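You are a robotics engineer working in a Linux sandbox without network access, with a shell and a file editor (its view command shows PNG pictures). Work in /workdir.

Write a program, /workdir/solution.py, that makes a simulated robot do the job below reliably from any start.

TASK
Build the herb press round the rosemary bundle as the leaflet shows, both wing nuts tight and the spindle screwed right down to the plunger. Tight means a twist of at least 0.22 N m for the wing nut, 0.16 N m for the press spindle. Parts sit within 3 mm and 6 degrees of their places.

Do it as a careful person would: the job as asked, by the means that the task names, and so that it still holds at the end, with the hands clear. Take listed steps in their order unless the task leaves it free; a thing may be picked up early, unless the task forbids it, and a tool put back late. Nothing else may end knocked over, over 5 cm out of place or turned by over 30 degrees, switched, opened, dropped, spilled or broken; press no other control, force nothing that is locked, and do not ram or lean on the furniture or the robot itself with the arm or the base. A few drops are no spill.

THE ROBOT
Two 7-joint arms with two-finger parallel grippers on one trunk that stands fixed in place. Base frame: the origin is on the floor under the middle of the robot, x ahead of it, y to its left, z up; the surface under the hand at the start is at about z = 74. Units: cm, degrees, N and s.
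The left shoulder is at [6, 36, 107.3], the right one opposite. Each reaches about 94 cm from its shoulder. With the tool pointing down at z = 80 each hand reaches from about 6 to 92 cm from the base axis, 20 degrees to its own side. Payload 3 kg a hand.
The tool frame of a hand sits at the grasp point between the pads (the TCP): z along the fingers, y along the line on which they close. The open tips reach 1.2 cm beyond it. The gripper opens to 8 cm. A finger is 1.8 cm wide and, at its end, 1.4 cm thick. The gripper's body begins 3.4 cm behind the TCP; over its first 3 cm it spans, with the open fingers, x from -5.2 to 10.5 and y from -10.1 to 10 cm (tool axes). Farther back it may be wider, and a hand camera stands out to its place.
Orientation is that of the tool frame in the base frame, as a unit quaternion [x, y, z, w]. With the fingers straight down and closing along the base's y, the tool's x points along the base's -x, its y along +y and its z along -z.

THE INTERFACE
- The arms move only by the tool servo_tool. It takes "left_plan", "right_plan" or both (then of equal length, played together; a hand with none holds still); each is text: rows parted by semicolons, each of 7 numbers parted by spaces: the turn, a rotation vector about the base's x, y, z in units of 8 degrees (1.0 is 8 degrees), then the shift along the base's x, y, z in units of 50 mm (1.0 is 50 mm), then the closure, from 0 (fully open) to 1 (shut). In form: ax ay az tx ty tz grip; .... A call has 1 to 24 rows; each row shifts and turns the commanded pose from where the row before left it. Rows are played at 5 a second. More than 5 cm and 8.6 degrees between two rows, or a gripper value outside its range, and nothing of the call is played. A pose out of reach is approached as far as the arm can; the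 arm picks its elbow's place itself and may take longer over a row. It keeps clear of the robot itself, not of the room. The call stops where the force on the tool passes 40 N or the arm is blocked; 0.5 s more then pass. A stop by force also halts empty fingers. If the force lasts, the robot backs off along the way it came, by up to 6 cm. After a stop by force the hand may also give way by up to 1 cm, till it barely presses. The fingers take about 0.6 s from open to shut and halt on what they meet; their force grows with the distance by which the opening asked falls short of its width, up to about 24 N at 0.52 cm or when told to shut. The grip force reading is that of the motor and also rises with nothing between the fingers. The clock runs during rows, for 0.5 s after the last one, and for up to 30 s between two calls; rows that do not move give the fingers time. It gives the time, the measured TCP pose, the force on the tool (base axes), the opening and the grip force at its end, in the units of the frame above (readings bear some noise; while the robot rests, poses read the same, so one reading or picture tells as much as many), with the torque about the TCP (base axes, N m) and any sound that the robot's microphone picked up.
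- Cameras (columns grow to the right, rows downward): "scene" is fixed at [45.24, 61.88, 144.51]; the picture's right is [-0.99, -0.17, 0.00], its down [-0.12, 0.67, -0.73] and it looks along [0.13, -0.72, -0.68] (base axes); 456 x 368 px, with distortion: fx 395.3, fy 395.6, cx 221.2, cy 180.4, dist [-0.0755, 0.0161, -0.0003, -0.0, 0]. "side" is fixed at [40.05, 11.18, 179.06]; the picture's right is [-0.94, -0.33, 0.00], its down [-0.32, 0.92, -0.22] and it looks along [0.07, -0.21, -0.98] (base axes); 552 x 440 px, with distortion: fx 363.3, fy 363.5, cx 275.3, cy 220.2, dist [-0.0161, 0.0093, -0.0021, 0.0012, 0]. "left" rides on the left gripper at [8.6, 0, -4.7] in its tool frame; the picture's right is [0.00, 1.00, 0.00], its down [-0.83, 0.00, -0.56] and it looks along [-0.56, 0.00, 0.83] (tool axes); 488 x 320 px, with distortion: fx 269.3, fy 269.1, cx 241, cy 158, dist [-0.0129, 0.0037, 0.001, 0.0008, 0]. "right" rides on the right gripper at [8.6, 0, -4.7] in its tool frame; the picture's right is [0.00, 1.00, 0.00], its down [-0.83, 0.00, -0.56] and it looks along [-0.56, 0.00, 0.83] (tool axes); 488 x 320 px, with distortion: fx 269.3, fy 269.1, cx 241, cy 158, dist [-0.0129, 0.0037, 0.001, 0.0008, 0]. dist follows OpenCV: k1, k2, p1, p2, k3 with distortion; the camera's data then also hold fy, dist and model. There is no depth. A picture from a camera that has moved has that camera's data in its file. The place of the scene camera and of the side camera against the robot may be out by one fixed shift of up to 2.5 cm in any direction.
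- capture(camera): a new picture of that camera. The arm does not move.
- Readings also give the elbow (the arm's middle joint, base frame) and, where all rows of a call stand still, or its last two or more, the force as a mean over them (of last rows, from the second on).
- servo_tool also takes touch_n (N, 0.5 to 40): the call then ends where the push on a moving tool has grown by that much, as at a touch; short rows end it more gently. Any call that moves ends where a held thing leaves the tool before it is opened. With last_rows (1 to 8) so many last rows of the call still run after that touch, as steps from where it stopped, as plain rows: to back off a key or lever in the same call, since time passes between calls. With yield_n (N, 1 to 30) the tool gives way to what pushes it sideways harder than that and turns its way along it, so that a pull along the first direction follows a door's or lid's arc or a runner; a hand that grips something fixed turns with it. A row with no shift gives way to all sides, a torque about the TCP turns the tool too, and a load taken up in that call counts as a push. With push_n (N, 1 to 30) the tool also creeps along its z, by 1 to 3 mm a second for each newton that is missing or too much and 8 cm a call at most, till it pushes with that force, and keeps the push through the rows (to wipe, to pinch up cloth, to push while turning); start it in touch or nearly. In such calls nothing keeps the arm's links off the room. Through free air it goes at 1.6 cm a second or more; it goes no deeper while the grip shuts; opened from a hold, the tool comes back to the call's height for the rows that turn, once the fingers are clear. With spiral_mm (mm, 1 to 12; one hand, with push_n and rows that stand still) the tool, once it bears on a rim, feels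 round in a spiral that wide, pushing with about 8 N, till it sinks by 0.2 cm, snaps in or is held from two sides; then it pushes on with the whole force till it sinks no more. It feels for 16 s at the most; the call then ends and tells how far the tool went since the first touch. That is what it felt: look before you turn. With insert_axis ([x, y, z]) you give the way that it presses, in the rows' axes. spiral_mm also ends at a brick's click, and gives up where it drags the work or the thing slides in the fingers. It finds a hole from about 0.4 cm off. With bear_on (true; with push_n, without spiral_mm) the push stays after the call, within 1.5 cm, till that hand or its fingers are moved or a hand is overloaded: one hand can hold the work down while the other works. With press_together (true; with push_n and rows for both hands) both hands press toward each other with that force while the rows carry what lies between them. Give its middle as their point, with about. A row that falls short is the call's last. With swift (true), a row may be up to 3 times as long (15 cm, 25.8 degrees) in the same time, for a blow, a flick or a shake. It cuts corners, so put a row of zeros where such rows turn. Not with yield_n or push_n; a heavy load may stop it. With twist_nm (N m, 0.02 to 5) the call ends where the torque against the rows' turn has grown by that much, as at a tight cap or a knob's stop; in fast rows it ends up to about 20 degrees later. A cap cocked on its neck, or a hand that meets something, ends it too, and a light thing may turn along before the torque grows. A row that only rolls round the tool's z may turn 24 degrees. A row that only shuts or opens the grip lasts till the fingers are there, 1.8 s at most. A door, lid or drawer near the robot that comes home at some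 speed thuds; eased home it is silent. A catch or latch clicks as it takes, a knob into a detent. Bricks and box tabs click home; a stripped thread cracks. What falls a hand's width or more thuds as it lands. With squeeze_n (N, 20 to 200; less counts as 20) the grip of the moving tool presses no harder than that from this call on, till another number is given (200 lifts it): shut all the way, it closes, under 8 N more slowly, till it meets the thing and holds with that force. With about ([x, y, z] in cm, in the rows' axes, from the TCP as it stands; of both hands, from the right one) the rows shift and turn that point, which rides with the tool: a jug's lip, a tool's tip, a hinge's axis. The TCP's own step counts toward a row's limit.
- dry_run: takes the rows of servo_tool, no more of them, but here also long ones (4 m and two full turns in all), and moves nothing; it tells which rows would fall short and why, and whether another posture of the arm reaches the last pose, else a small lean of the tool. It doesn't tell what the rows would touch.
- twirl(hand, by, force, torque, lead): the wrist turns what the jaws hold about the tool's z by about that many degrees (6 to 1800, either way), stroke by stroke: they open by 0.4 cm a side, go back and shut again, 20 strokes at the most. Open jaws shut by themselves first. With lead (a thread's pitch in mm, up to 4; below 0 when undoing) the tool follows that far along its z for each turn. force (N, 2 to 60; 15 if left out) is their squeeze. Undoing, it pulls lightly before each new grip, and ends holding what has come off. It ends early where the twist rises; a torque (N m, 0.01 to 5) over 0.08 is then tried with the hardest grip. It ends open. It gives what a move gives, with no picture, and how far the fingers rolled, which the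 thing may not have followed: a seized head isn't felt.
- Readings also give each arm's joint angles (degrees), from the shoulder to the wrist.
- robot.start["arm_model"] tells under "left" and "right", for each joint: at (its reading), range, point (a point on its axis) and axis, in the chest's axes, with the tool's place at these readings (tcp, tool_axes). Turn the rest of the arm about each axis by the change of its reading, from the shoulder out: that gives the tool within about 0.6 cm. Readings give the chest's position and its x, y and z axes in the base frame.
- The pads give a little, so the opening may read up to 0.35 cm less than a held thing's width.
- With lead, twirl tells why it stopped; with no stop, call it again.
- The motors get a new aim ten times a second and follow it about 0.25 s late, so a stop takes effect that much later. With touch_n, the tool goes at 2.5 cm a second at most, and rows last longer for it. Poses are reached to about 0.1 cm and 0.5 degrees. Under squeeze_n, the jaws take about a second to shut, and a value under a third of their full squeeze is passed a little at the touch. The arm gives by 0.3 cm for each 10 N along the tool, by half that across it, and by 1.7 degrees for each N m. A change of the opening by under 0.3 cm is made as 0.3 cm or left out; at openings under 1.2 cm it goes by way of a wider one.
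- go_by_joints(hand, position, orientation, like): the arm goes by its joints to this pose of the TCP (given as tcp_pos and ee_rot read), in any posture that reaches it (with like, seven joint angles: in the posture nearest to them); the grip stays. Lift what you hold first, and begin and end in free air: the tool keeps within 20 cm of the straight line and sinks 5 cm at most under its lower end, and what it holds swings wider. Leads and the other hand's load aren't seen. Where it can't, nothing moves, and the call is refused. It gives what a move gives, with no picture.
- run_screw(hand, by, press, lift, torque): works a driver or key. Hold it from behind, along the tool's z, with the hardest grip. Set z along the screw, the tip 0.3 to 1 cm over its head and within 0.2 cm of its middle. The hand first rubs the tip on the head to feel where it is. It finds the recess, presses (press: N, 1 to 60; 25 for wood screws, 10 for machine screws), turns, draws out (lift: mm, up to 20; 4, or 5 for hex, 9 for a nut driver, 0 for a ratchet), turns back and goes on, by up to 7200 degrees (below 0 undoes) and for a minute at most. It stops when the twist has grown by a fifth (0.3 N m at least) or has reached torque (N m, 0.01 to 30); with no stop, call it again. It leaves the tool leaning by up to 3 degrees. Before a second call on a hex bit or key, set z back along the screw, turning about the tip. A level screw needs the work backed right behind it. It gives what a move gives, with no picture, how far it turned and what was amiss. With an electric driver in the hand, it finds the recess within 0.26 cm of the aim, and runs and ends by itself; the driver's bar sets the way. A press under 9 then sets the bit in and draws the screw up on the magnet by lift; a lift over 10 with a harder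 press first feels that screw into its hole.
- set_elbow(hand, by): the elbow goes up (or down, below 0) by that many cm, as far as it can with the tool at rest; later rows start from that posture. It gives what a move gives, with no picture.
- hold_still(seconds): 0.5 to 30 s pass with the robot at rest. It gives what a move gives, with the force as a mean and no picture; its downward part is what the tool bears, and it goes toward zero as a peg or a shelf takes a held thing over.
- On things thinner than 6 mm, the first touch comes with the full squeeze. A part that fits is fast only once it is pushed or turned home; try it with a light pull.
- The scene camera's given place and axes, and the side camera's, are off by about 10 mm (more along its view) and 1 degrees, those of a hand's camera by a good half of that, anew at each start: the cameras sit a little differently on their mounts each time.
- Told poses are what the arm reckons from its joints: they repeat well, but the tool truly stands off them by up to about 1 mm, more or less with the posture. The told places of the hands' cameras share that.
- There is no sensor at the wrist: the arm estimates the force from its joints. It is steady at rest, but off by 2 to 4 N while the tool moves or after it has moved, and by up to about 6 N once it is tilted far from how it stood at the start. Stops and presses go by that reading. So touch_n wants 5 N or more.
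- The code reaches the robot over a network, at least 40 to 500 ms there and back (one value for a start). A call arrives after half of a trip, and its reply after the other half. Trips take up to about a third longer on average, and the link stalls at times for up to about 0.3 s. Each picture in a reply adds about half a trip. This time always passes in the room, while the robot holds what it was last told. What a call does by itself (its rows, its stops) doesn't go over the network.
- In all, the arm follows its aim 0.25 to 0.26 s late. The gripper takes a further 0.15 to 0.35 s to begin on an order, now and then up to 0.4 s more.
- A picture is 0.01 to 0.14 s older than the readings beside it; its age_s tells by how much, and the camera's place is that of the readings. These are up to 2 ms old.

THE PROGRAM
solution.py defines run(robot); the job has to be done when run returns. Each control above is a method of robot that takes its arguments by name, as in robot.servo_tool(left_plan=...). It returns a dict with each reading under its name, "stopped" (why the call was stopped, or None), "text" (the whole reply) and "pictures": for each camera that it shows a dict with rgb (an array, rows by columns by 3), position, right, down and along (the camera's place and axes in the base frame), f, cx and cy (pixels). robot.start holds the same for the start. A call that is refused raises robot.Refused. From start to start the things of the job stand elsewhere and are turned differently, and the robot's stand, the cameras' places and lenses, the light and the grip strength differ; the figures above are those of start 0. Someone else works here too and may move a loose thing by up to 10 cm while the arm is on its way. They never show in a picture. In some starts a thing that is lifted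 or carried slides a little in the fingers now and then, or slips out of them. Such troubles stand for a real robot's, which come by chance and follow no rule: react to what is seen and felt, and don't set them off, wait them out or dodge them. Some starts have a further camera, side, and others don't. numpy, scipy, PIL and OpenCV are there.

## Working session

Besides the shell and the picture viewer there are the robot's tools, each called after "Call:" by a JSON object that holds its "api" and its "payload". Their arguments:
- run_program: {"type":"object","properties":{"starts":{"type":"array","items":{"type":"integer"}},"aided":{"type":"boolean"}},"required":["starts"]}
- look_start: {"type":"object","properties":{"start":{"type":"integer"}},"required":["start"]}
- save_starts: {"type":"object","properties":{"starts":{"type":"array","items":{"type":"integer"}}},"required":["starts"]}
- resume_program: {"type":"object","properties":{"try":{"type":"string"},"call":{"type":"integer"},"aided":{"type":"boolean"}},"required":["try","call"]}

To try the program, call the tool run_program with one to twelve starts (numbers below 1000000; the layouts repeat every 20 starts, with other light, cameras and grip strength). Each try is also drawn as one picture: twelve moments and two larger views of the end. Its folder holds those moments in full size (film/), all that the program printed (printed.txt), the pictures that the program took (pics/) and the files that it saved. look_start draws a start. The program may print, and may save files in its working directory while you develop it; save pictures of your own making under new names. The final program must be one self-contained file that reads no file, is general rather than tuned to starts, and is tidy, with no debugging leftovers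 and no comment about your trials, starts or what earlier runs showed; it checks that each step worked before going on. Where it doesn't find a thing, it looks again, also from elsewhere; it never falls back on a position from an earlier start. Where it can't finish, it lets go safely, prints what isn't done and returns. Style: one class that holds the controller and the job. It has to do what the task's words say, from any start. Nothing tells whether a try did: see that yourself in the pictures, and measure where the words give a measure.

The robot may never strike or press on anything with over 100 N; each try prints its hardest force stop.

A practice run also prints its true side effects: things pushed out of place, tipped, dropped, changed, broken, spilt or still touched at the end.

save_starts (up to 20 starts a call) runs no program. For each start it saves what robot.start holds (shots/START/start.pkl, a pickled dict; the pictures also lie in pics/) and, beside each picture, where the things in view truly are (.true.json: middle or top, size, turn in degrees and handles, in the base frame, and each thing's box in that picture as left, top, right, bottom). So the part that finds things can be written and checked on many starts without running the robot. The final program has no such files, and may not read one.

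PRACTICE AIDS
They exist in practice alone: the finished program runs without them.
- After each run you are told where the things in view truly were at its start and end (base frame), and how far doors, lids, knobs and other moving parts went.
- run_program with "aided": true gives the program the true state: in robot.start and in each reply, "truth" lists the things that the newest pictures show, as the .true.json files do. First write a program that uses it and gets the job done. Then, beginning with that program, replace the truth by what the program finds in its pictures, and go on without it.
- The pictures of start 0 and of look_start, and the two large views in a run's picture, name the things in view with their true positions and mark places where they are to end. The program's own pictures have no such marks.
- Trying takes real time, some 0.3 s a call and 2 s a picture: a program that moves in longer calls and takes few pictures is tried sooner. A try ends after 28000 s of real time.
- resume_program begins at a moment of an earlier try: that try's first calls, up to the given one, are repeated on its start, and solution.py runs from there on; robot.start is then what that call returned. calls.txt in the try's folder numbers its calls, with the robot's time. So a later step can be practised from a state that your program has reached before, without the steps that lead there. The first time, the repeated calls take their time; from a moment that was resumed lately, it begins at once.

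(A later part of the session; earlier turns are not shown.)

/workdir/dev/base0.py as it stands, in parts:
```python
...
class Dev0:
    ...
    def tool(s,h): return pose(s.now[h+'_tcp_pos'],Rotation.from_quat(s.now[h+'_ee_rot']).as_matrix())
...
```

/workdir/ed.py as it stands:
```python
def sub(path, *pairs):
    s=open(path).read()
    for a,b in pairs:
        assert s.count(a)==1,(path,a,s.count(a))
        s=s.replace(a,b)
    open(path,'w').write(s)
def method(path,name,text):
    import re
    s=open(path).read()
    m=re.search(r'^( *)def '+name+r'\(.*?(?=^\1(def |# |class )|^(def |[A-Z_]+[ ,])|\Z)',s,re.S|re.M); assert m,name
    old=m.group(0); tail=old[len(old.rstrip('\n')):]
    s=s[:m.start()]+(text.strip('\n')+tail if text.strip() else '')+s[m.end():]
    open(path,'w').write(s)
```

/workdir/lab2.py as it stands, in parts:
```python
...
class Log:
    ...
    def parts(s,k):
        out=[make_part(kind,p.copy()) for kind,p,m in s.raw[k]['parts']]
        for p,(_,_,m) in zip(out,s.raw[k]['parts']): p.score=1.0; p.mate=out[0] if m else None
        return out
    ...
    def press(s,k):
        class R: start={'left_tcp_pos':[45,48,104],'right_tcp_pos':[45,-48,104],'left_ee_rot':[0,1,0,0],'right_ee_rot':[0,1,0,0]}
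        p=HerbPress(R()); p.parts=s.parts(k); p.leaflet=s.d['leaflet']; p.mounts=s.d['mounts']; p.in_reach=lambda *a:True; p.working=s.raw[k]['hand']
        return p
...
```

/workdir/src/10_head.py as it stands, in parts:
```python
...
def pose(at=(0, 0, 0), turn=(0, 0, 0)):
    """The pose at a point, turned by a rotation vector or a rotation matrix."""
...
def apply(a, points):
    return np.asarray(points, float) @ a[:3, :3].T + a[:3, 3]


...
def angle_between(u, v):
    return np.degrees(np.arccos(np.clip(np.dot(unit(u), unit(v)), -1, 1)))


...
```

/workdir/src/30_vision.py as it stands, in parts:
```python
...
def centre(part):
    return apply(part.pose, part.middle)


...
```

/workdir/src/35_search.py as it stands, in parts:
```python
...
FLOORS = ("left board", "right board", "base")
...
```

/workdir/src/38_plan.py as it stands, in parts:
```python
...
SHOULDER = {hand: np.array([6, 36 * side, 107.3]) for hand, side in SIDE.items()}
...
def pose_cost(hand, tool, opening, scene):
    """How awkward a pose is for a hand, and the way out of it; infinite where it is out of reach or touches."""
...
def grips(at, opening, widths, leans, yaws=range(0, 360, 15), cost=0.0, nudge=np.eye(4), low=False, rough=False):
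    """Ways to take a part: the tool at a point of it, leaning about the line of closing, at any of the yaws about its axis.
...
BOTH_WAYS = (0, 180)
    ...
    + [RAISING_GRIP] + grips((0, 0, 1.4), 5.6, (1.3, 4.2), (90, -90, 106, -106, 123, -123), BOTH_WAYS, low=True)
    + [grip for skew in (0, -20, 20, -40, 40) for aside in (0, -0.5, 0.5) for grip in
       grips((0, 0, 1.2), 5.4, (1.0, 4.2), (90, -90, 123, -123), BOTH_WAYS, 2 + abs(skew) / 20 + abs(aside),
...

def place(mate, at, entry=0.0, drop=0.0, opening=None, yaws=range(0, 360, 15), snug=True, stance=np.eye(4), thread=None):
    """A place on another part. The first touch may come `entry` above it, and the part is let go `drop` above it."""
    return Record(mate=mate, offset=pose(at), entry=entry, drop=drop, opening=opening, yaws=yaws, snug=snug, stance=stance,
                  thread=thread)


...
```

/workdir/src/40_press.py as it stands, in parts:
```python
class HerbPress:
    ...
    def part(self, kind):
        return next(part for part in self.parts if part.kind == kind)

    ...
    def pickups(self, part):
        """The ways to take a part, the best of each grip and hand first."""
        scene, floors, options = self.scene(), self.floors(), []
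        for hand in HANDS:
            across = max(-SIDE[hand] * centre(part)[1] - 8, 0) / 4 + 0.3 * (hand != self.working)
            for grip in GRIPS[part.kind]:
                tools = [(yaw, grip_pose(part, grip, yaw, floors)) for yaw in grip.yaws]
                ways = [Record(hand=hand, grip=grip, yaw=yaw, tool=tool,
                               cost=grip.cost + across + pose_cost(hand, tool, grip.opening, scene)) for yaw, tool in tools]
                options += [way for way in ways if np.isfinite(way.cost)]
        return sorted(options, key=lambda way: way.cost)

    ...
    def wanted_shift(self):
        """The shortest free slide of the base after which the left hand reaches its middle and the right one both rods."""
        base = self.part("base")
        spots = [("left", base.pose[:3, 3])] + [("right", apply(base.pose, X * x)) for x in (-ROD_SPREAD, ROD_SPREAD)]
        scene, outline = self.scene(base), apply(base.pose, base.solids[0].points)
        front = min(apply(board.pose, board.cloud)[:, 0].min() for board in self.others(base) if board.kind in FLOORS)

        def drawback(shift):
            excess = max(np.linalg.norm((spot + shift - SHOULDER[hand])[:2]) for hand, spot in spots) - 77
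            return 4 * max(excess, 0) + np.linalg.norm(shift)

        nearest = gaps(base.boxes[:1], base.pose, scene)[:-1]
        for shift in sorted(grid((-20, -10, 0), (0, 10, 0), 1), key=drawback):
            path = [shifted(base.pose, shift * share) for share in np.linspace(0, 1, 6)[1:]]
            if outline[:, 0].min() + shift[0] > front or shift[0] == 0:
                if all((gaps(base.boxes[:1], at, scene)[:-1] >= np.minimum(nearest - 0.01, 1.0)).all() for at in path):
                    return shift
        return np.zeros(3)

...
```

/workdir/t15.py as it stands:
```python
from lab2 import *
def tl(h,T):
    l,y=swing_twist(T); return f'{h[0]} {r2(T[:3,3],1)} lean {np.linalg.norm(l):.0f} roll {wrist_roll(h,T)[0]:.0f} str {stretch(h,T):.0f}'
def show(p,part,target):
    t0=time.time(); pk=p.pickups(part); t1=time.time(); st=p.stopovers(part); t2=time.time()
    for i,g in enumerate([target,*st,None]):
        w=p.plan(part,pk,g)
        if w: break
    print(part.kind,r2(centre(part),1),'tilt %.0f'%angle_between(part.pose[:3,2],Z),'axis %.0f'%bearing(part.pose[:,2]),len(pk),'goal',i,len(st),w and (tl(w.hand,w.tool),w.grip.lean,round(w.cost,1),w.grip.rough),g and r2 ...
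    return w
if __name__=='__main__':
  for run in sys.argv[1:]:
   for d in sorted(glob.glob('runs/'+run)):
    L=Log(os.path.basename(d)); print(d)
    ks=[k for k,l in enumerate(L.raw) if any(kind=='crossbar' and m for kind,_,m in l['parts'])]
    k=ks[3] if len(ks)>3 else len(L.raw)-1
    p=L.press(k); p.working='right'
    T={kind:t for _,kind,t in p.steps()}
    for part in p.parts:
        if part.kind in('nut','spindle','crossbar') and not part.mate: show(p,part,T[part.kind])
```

View /workdir/v/a.png

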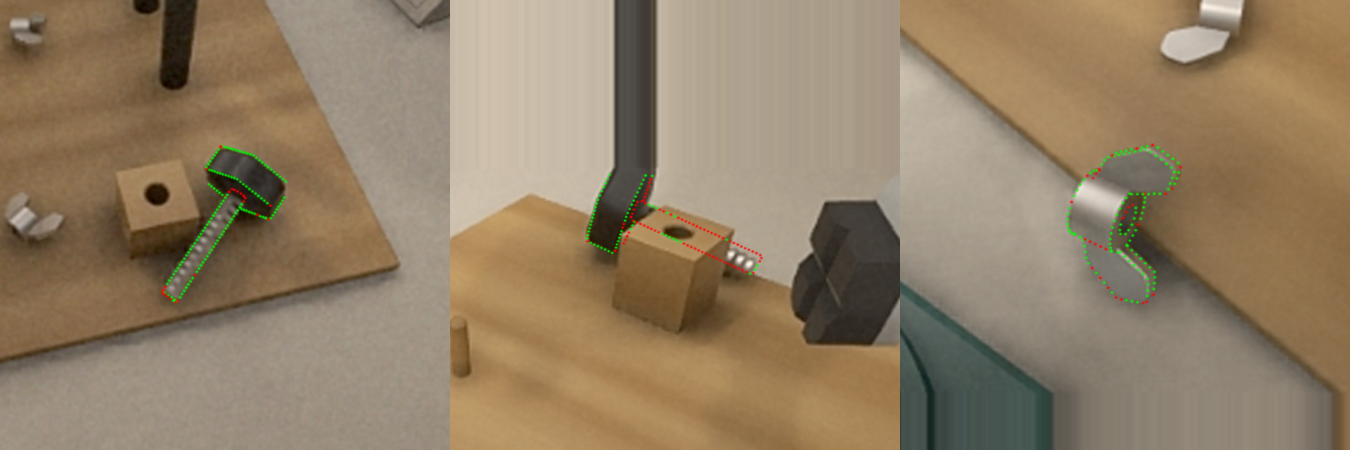

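```bash
cd /workdir && python - <<'E'
from ed import *
P='src/40_press.py'; G='src/38_plan.py'
s=open(G).read()
a=s.index('    + [grip for skew in'); b=s.index('}\n\n\ndef place')
s=s[:a]+'''    + [grip for skew in (0, -20, 20, -45, 45, -70, 70, -90, 90) for aside in (0, -0.5, 0.5) for grip in
       grips((0, 0, 1.2), 5.2 - abs(skew) / 75, (0.2, 4.2), (90, -90, 123, -123), BOTH_WAYS, 2 + abs(skew) / 40 + abs(aside),
             pose(X * aside, Z * skew), low=True, rough=True)],
    "spindle": grips((0, 0, 7.6), 6.6, (3.7, 4.7), (0,), range(0, 360, 60))
    + [grip for height in (4.6, 3.6, 2.6) for opening in (3.6, 2.2) for back in (0, 0.5) for grip in
       grips((0, 0, height), opening, (0.7, 1.25), (75, -75, 90, -90), BOTH_WAYS,
             (4.6 - height) / 4 + (3.6 - opening) / 5 + back, pose(-Z * back))]
    + grips((0, 0, 7.4), 6.0, (3.7, 4.7), (90, -90, 75, -75), BOTH_WAYS, 2, pose(-Z * 0.3), rough=True)
    + [grip for skew in (-90, 90) for grip in
       grips((0, 0, 7.4), 3.0, (1.2, 2.0), (90, -90), BOTH_WAYS, 2, pose(-Z * 1.9, Z * skew), rough=True)]
    + grips((0, 0, 1.0), 2.4, (0.7, 1.25), (75, -75), BOTH_WAYS, 3, low=True, rough=True),
'''+s[b:]
open(G,'w').write(s)
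sub(P,('''                               cost=grip.cost + across + pose_cost(hand, tool, grip.opening, scene)) for yaw, tool in tools]''',
'''                               cost=grip.cost + across + pose_cost(hand, tool, grip.opening, scene)
                               + grip.low * angle_between(tool[:3, 2], -Z) / 25) for yaw, tool in tools]'''),
('''        def drawback(shift):
            excess = max(np.linalg.norm((spot + shift - SHOULDER[hand])[:2]) for hand, spot in spots) - 77
            return 4 * max(excess, 0) + np.linalg.norm(shift)
''','''        bar = apply(base.pose, np.outer(np.linspace(-9, 9, 7), X))
        late = np.array([centre(part) for part in self.parts if part.kind in ("nut", "spindle", "crossbar")])

        def drawback(shift):
            excess = max(np.linalg.norm((spot + shift - SHOULDER[hand])[:2]) for hand, spot in spots) - 77
            crowding = 14 - np.linalg.norm(late[:, None] - bar - shift, axis=2).min()
            return 4 * max(excess, 0) + 1.5 * max(crowding, 0) + np.linalg.norm(shift)
'''),('''if board.kind in FLOORS)

        bar''','''if board.kind in FLOORS)
        bar'''),
('"""The shortest free slide of the base after which the left hand reaches its middle and the right one both rods."""',
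 '"""The best free slide of the base: the left hand has to reach its middle, the right one both rods and the last parts."""'))
E
python t15.py '017_start16' '017_start7' '017_start4' | cut -c1-220
python - <<'E'
from lab2 import *
for d in sorted(glob.glob('runs/01[67]_*')):
    L=Log(os.path.basename(d)); k=next(k for k,l in enumerate(L.raw) if l['parts']); p=L.press(k)
    print(d,centre(p.part('base')),p.wanted_shift())
E
sed -n 1,40p dump.py; python dump.py | head -60
```

```text
runs/017_start16
crossbar [49.5 -16.2 75.5] tilt 27 axis 173 12 goal 4 3 ('r [49.5 -16.2 76.0] lean 12 roll 9 str 38', 0, np.float64(3.0), True) None None 0.1 0.1 0.0 s
spindle [68.7 -36.7 76.3] tilt 76 axis 33 6 goal 2 1 ('r [71.4 -35.0 77.4] lean 1 roll -14 str 58', -75, np.float64(4.2), True) None None 0.2 0.0 0.0 s
nut [63.9 -18.2 75.6] tilt 88 axis -20 54 goal 1 4 ('r [64.2 -18.4 76.3] lean 18 roll 105 str 58', 70, np.float64(3.0), False) [7.1 2.1 4.3]  0.5 0.3 0.2 s
nut [59.9 -32.0 75.6] tilt 90 axis 28 44 goal 2 4 ('r [60.2 -31.9 76.0] lean 0 roll -21 str 47', -90, np.float64(3.4), False) [7.5 -4.5 0.8] [135, 165, 195] 0.4 0.3 0.0 s
runs/017_start7
spindle [76.7 -37.1 76.4] tilt 77 axis 22 6 goal 2 1 ('r [79.7 -35.9 77.4] lean 2 roll -24 str 66', -75, np.float64(4.1), True) None None 0.1 0.0 0.0 s
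nut [65.4 -12.7 75.6] tilt 81 axis -161 9 goal 5 4 ('r [65.3 -12.7 76.5] lean 9 roll 23 str 59', 90, np.float64(7.1), True) None None 0.3 0.3 0.0 s
nut [68.6 -18.9 75.6] tilt 90 axis 33 47 goal 2 4 ('r [68.8 -18.8 76.0] lean 0 roll -27 str 57', -90, np.float64(2.7), False) [-5.0 -2.0 0.8] [120, 225, 240] 0.4 0.3 0.0 s
runs/017_start4
spindle [73.1 -53.0 76.2] tilt 72 axis 70 24 goal 0 1 ('r [72.9 -53.6 76.5] lean 18 roll 52 str 61', -90, np.float64(3.1), False) [0.0 0.0 1.6]  0.3 0.0 0.9 s
nut [67.0 -43.3 75.6] tilt 89 axis 118 29 goal 1 4 ('r [66.8 -43.0 76.3] lean 19 roll -112 str 51', 70, np.float64(3.5), False) [7.1 2.1 4.3]  0.3 0.4 0.1 s
nut [62.6 -29.5 75.6] tilt 89 axis -25 46 goal 2 4 ('r [62.9 -29.6 76.0] lean 1 roll 103 str 49', 90, np.float64(2.8), False) [-10.0 -4.5 0.8] [180, 195, 255, 270, 285] 0.4 0.2 0.2 s
runs/016_start0 [ 67.07 -14.49  81.45] [-1.  3.  0.]
runs/016_start2 [59.17  6.83 81.45] [0. 0. 0.]
runs/016_start5 [ 58.53 -14.28  81.45] [0. 0. 0.]
runs/017_start11 [63.82  2.83 81.45] [0. 0. 0.]
runs/017_start16 [68.74  1.91 81.45] [-1.  0.  0.]
runs/017_start19 [69.31  9.01 81.45] [-8. -1.  0.]
runs/017_start2 [59.16  6.83 81.45] [0. 0. 0.]
runs/017_start4 [62.27 -6.17 81.45] [0. 0. 0.]
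runs/017_start7 [70.03  1.49 81.45] [-4. -3.  0.]
import json,glob,pickle,os
for s in range(20):
    d=pickle.load(open(f'shots/{s}/start.pkl','rb'))
    th={}
    for f in sorted(glob.glob(f'shots/{s}/pics/*.true.json')):
        for t in json.load(open(f))['things']:
            th[(t['name'],tuple(t['centre']))]=t
    print('==',s,list(d['pictures']),d['left_tcp_pos'],d['right_tcp_pos'],d['chest position'],d['chest axes'][0], d['pictures']['scene']['position'], d['pictures']['scene']['rgb'].shape, d['pictures']['left']['rgb'].shape, d['pictures']['left']['f'])
    print('   '+'; '.join(f"{t['name'].split()[-1]} {t['centre'][0]:.0f},{t['centre'][1]:.0f},{t['centre'][2]:.1f} y{t['yaw']:.0f}"+(f" t{t['tilt']}" if t['tilt'] else '') for k,t in sorted(th.items())))
== 0 ['scene', 'right', 'left', 'side'] [40.94, 3.12, 109.29] [50.78, -40.41, 98.68] [0.0, 0.0, 107.3] [1.0, 0.0004, 0.0] [ 45.24  61.88 144.51] (368, 456, 3) (320, 488, 3) 269.3
   sleeve 67,-36,80.3 y-86; sleeve 68,-43,80.3 y-86; disc 73,10,75.8 y24; pan 47,21,76.4 y-82; board 59,17,74.4 y-78; board 61,-45,76.1 y-86; base 67,-14,81.5 y77; spindle 77,-46,76.0 y22 t68; plunger 64,8,76.5 y-78; bundle 70,20,77.3 y152; tube 61,28,77.8 y63; nut 61,-34,75.6 y-163 t90; nut 62,-42,75.6 y18 t90; crossbar 50,-45,75.7 y-86
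== 1 ['scene', 'right', 'left', 'side'] [53.34, 17.43, 104.32] [58.45, -29.14, 101.44] [-0.01, 0.0, 107.29] [1.0, 0.0, 0.0] [-31.98 151.82 209.13] (368, 456, 3) (320, 488, 3) 269.3
   sleeve 67,-34,80.3 y-91; sleeve 68,-27,80.3 y-91; disc 48,32,75.8 y139; pan 48,18,76.3 y-180 t8; board 59,32,74.4 y-94; board 60,-36,76.1 y-91; base 59,-4,81.5 y26; spindle 71,-41,76.4 y0 t75; plunger 60,19,76.5 y42; bundle 71,24,77.3 y-93; tube 70,34,77.8 y16; nut 59,-25,75.6 y-85 t90; nut 61,-37,75.6 y-37 t90; crossbar 52,-37,75.7 y-96
== 2 ['scene', 'right', 'left', 'side'] [59.53, 27.0, 106.27] [47.16, -22.13, 101.39] [-0.0, 0.03, 107.3] [1.0, 0.0, 0.0] [ -9.14  97.05 163.36] (368, 456, 3) (320, 488, 3) 269.3
   sleeve 62,-29,80.3 y-99; sleeve 63,-22,80.3 y-99; disc 61,45,75.8 y11; pan 42,32,76.4 y89; board 52,36,74.4 y-90; board 55,-30,76.1 y-99; base 59,7,81.5 y-162; spindle 72,-31,75.9 y174 t82; plunger 61,27,76.5 y116; bundle 61,36,77.3 y-134; tube 52,36,77.8 y-72; nut 54,-18,75.6 y-127 t90; nut 56,-30,75.6 y-130 t90; crossbar 45,-24,75.7 y104
== 3 ['scene', 'right', 'left', 'side'] [60.56, 23.92, 102.0] [59.07, -28.13, 99.27] [-0.01, 0.02, 107.3] [1.0, 0.0004, 0.0] [ 74.62  75.93 140.99] (368, 456, 3) (320, 488, 3) 269.3
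   sleeve 81,-25,80.3 y-92; sleeve 81,-18,80.3 y-92; disc 86,33,75.8 y88; pan 60,23,76.4 y114; board 74,-26,76.1 y-92; board 75,32,74.4 y-96; base 77,3,81.5 y-10; spindle 85,-29,76.4 y89 t75; plunger 76,19,76.5 y97; bundle 76,29,77.3 y-55; tube 75,42,77.8 y31; nut 70,-13,75.6 y-171 t90; nut 73,-23,75.6 y-155 t90; crossbar 69,-39,75.7 y-58
== 4 ['scene', 'right', 'left', 'side'] [56.09, 10.06, 101.56] [61.13, -33.36, 108.61] [-0.0, -0.01, 107.3] [1.0, 0.0004, 0.0] [ 63.29  96.41 226.93] (368, 456, 3) (320, 488, 3) 269.3
   sleeve 73,-40,80.3 y-94; sleeve 74,-33,80.3 y-94; disc 57,36,75.8 y94; pan 51,20,76.4 y-177; board 63,25,74.4 y-89; board 66,-41,76.1 y-94; base 62,-6,81.5 y150; spindle 73,-53,76.2 y-155 t73; plunger 66,12,76.5 y166; bundle 78,18,77.3 y33; tube 75,29,77.8 y31; nut 62,-30,75.6 y64 t90; nut 67,-43,75.6 y-151 t90; crossbar 50,-40,75.6 y75 t12
== 5 ['scene', 'right', 'left', 'side'] [63.47, 10.28, 105.27] [46.28, -48.67, 99.24] [-0.01, -0.01, 107.28] [1.0, 0.0004, 0.0] [ 75.26 -77.61 155.75] (368, 456, 3) (320, 488, 3) 269.3
   sleeve 67,-33,80.3 y-87; sleeve 68,-40,80.3 y-87; disc 55,24,75.8 y-148; pan 48,12,76.4 y35; leaflet 92,-5,87.3 y-95; board 59,15,74.4 y-102; board 61,-42,76.1 y-87; base 58,-14,81.5 y140; spindle 66,-56,76.0 y-27 t68; plunger 62,4,76.5 y59; bundle 62,14,77.3 y-102; tube 64,21,77.8 y-66; nut 55,-40,75.6 y-101 t90; nut 58,-42,75.9 y-87; crossbar 48,-46,75.7 y88
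== 6 ['scene', 'right', 'left', 'side'] [40.62, 5.9, 106.0] [50.77, -34.85, 102.09] [-0.01, 0.02, 107.29] [1.0, 0.0, 0.0] [ 82.93 114.19 210.86] (368, 456, 3) (320, 488, 3) 269.3
   sleeve 76,-22,80.3 y-80; sleeve 77,-29,80.3 y-80; disc 53,40,75.7 y-138 t14; pan 57,23,76.4 y96; board 70,-32,76.1 y-80; base 72,-2,81.5 y108; spindle 70,-41,76.4 y114 t75; plunger 79,19,76.5 y-163; bundle 79,30,77.3 y176; tube 54,13,77.5 y-79 t13; nut 62,-22,75.6 y-58 t90; nut 68,-32,75.9 y-80; crossbar 59,-38,75.7 y115
== 7 ['scene', 'right', 'left', 'side'] [64.95, 17.5, 103.69] [49.65, -22.42, 101.12] [-0.01, 0.02, 107.31] [1.0, 0.0004, 0.0] [ 50.3  -64.82 151.68] (368, 456, 3) (320, 488, 3) 269.3
   sleeve 77,-16,80.3 y-84; sleeve 78,-23,80.3 y-84; disc 77,36,75.8 y119; pan 58,28,76.4 y33; board 71,-26,76.1 y-84; board 71,28,74.4 y-91; base 70,2,81.5 y-156; spindle 77,-37,76.4 y126 t75; plunger 74,18,76.5 y-91; bundle 74,24,77.3 y87; tube 84,24,77.8 y109; nut 66,-13,75.6 y-63 t83; nut 69,-19,75.6 y124 t90; crossbar 59,-31,75.7 y98
== 8 ['scene', 'right', 'left', 'side'] [56.28, 16.13, 105.9] [55.69, -30.34, 107.8] [-0.01, 0.01, 107.29] [1.0, 0.0, 0.0] [  3.9  -74.12 138.91] (368, 456, 3) (320, 488, 3) 269.3
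   sleeve 71,-30,80.3 y-84; sleeve 72,-37,80.3 y-84; disc 75,30,75.8 y-2; pan 61,20,76.4 y158; board 65,22,74.4 y-100; board 65,-40,76.1 y-84; base 63,-7,81.5 y143; spindle 71,-50,76.4 y127 t75; plunger 65,9,76.5 y-8; bundle 72,18,77.3 y15; tube 54,36,77.8 y94; nut 52,-32,75.6 y-86 t90; nut 61,-46,75.6 y7 t90; crossbar 80,-42,75.7 y-69
== 9 ['scene', 'right', 'left', 'side'] [57.44, 27.28, 107.39] [62.88, -23.15, 104.24] [0.01, -0.01, 107.29] [1.0, 0.0004, 0.0] [ 20.61  65.33 145.88] (368, 456, 3) (320, 488, 3) 269.3
   sleeve 68,-31,80.3 y-92; sleeve 69,-24,80.3 y-92; disc 72,32,75.8 y-24; pan 62,16,76.4 y-178; leaflet 93,-6,87.3 y-76; board 61,28,74.4 y-88; board 61,-32,76.1 y-92; base 55,-4,81.5 y-156; spindle 69,-40,76.4 y-89 t75; plunger 72,23,76.5 y-168; bundle 64,27,77.3 y-88; tube 67,43,77.5 y-143 t16; nut 57,-20,75.6 y17 t90; nut 62,-37,75.6 y-136 t90; crossbar 51,-28,75.7 y-97
== 10 ['scene', 'right', 'left', 'side'] [53.36, 17.27, 105.16] [49.79, -30.76, 100.65] [-0.0, -0.01, 107.29] [1.0, 0.0004, 0.0] [ 95.47  50.49 149.93] (368, 456, 3) (320, 488, 3) 269.3
   sleeve 84,-30,80.3 y-89; sleeve 84,-37,80.3 y-89; disc 83,24,75.8 y-108; pan 60,4,76.4 y-9; board 73,14,74.4 y-93; board 77,-39,76.1 y-89; base 81,-12,81.5 y-16; spindle 85,-43,76.4 y143 t75; plunger 84,4,76.5 y149; bundle 78,10,77.3 y92; tube 72,26,77.8 y-169; nut 78,-36,75.6 y174 t90; nut 79,-31,75.6 y-142 t90; crossbar 66,-38,75.7 y-89
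== 11 ['scene', 'right', 'left', 'side'] [59.85, 29.35, 98.45] [53.67, -23.48, 107.25] [0.02, -0.01, 107.3] [1.0, 0.0, 0.0] [ 32.82 -73.2  141.15] (368, 456, 3) (320, 488, 3) 269.3
   sleeve 66,-21,80.3 y-87; sleeve 66,-28,80.3 y-87; disc 60,27,75.8 y-75; pan 45,27,76.4 y-115; board 58,33,74.4 y-92; board 59,-30,76.1 y-87; base 64,3,81.5 y-89; spindle 70,-35,76.4 y118 t75; plunger 73,18,76.2 y137 t19; bundle 69,29,77.3 y-15; tube 66,45,77.8 y89; nut 54,-24,75.6 y167 t90; nut 59,-31,75.6 y148 t90; crossbar 47,-37,75.7 y130
== 12 ['scene', 'right', 'left', 'side'] [60.03, 4.14, 99.84] [45.2, -43.57, 105.04] [-0.01, -0.01, 107.29] [1.0, 0.0004, 0.0] [ 22.31  55.06 140.89] (368, 456, 3) (320, 488, 3) 269.3
   sleeve 78,-42,80.3 y-95; sleeve 78,-35,80.3 y-95; disc 73,30,75.8 y137; pan 55,11,76.4 y95; board 70,18,74.4 y-84; board 71,-44,76.1 y-95; base 71,-12,81.5 y165; spindle 75,-58,75.9 y-90 t69; plunger 84,14,76.5 y76; bundle 77,19,77.3 y71; tube 66,6,77.8 y-154; nut 68,-48,75.6 y135 t90; nut 72,-37,75.6 y16 t90; crossbar 60,-42,75.7 y-95
== 13 ['scene', 'right', 'left', 'side'] [51.03, 37.93, 106.14] [51.94, -12.86, 103.37] [-0.0, 0.02, 107.3] [1.0, 0.0, 0.0] [  5.59  66.22 140.38] (368, 456, 3) (320, 488, 3) 269.3
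   sleeve 65,-9,80.3 y-85; sleeve 66,-16,80.3 y-85; disc 52,46,75.8 y-170; pan 51,35,76.4 y-88; board 58,41,74.4 y-88; board 59,-18,76.1 y-85; base 55,10,81.5 y-129; spindle 70,-22,76.4 y119 t75; plunger 68,31,76.5 y-47; bundle 69,42,77.3 y-138; tube 63,50,77.8 y-157; nut 59,-9,75.6 y-26 t90; nut 60,-20,75.6 y21 t90; crossbar 51,-20,75.7 y83
== 14 ['scene', 'right', 'left', 'side'] [52.93, 11.19, 100.52] [61.79, -31.49, 98.63] [-0.01, -0.0, 107.29] [1.0, 0.0004, 0.0] [ 82.18  60.24 156.72] (368, 456, 3) (320, 488, 3) 269.3
   sleeve 72,-24,80.3 y-86; sleeve 73,-30,80.3 y-86; disc 58,41,75.7 y-149 t14; pan 52,27,76.4 y69; board 66,-33,76.1 y-86; board 66,27,74.4 y-90; base 63,-4,81.5 y-74; spindle 74,-43,76.4 y138 t75; plunger 75,14,76.5 y-16; bundle 75,32,77.3 y-19; tube 67,42,77.5 y7 t14; nut 62,-30,75.6 y-16 t90; nut 66,-25,75.6 y48 t90; crossbar 60,-42,75.7 y-56
== 15 ['scene', 'right', 'left', 'side'] [56.19, 20.69, 98.4] [56.22, -22.55, 106.94] [-0.0, 0.01, 107.3] [1.0, 0.0004, 0.0] [ 92.81 -61.15 146.03] (368, 456, 3) (320, 488, 3) 269.3
   sleeve 83,-20,80.3 y-97; sleeve 84,-14,80.3 y-97; disc 77,45,75.8 y176; pan 61,43,76.4 y44; board 76,-22,76.1 y-97; board 76,38,74.4 y-93; base 70,7,81.5 y-127; spindle 76,-34,76.2 y-81 t73; plunger 87,25,76.5 y-139; bundle 86,36,77.3 y174; tube 84,44,77.8 y-7; nut 67,-19,75.6 y83 t90; nut 72,-14,75.6 y-180 t90; crossbar 59,-25,75.5 y79 t16
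== 16 ['scene', 'right', 'left', 'side'] [49.26, 29.07, 106.71] [60.19, -17.8, 108.87] [-0.0, -0.01, 107.31] [1.0, 0.0004, 0.0] [ 30.61 -68.81 140.41] (368, 456, 3) (320, 488, 3) 269.3
   sleeve 72,-25,80.3 y-97; sleeve 73,-18,80.3 y-97; disc 56,43,75.8 y166; pan 59,20,76.4 y-2; board 64,33,74.4 y-94; board 64,-26,76.1 y-97; base 69,2,81.5 y-27; spindle 69,-37,76.4 y144 t75; plunger 75,18,76.2 y-12 t18; bundle 71,27,77.3 y-53; tube 73,44,77.8 y30; nut 60,-32,75.6 y118 t90; nut 64,-18,75.6 y70 t90; crossbar 50,-16,75.5 y-97 t28
== 17 ['scene', 'right', 'left', 'side'] [56.96, 25.05, 104.72] [51.57, -19.81, 101.23] [-0.0, 0.01, 107.29] [1.0, 0.0, 0.0] [  3.6   63.72 137.63] (368, 456, 3) (320, 488, 3) 269.3
   sleeve 74,-21,80.3 y-91; sleeve 74,-14,80.3 y-91; disc 74,50,75.8 y-110; pan 59,30,76.4 y-84; leaflet 96,18,87.3 y-85; board 66,40,74.4 y-84; board 67,-23,76.1 y-91; base 60,11,81.5 y-11; spindle 62,-32,76.4 y92 t75; plunger 79,36,76.5 y-127; bundle 71,39,77.3 y-39; tube 57,43,77.8 y116; nut 61,-24,75.6 y-68 t90; nut 62,-19,75.6 y-143 t90; crossbar 56,-21,75.7 y-91
== 18 ['scene', 'right', 'left', 'side'] [48.14, 6.15, 103.16] [51.39, -33.87, 107.02] [-0.02, 0.0, 107.3] [1.0, 0.0004, 0.0] [ 53.32  47.77 162.45] (368, 456, 3) (320, 488, 3) 269.3
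   sleeve 72,-32,80.3 y-87; sleeve 73,-39,80.3 y-87; disc 54,32,75.8 y-114; pan 76,10,76.4 y85; board 63,20,74.4 y-91; board 66,-42,76.1 y-87; base 69,-14,81.5 y38; spindle 66,-50,76.5 y-94 t78; plunger 66,10,76.5 y-91; bundle 64,17,77.3 y-40; tube 62,27,77.8 y-172; nut 54,-29,75.6 y161 t90; nut 60,-40,75.6 y105 t90; crossbar 50,-48,75.6 y106 t11
== 19 ['scene', 'right', 'left', 'side'] [53.02, 37.79, 108.79] [50.39, -16.29, 107.49] [0.0, -0.01, 107.29] [1.0, 0.0, 0.0] [ 62.66 -66.66 145.09] (368, 456, 3) (320, 488, 3) 269.3
   sleeve 72,-19,80.3 y-90; sleeve 72,-12,80.3 y-90; disc 50,48,75.8 y41; pan 62,26,76.4 y-59; board 65,36,74.4 y-91; board 65,-21,76.1 y-90; base 69,9,81.5 y0; spindle 64,-35,75.9 y-25 t82; plunger 76,31,76.5 y42; bundle 66,41,77.3 y-164; tube 60,51,77.5 y-11 t14; nut 60,-23,75.6 y-2 t90; nut 62,-6,74.8 y-159 t90; crossbar 50,-11,75.7 y-117
```

```bash
cd /workdir && ls && wc -l src/*.py dev/*.py
```

```text
build.py
dev
dump.py
dv.py
ed.py
lab.py
lab2.py
lg.py
mosaic.py
pics
runs
shots
show.py
solution.py
src
start0
t1.py
t10.py
t11.py
t12.py
t13.py
t14.py
t15.py
t16.py
t2.py
t3.py
t4.py
t5.py
t6.py
t7.py
t8.py
t9.py
t9b.py
t_ba.py
t_cal.py
t_dim.py
v
    90 src/10_head.py
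   107 src/20_shapes.py
    43 src/25_parts.py
   256 src/30_vision.py
   210 src/35_search.py
   155 src/38_plan.py
   651 src/40_press.py
    52 dev/base0.py
    22 dev/collect1.py
    45 dev/collect2.py
    59 dev/collect3.py
    37 dev/exp1.py
    13 dev/exp2.py
    15 dev/exp3.py
    27 dev/exp4.py
    30 dev/exp5.py
    31 dev/exp6.py
    92 dev/log.py
     6 dev/quiet.py
    78 dev/vis0.py
  2019 total
```

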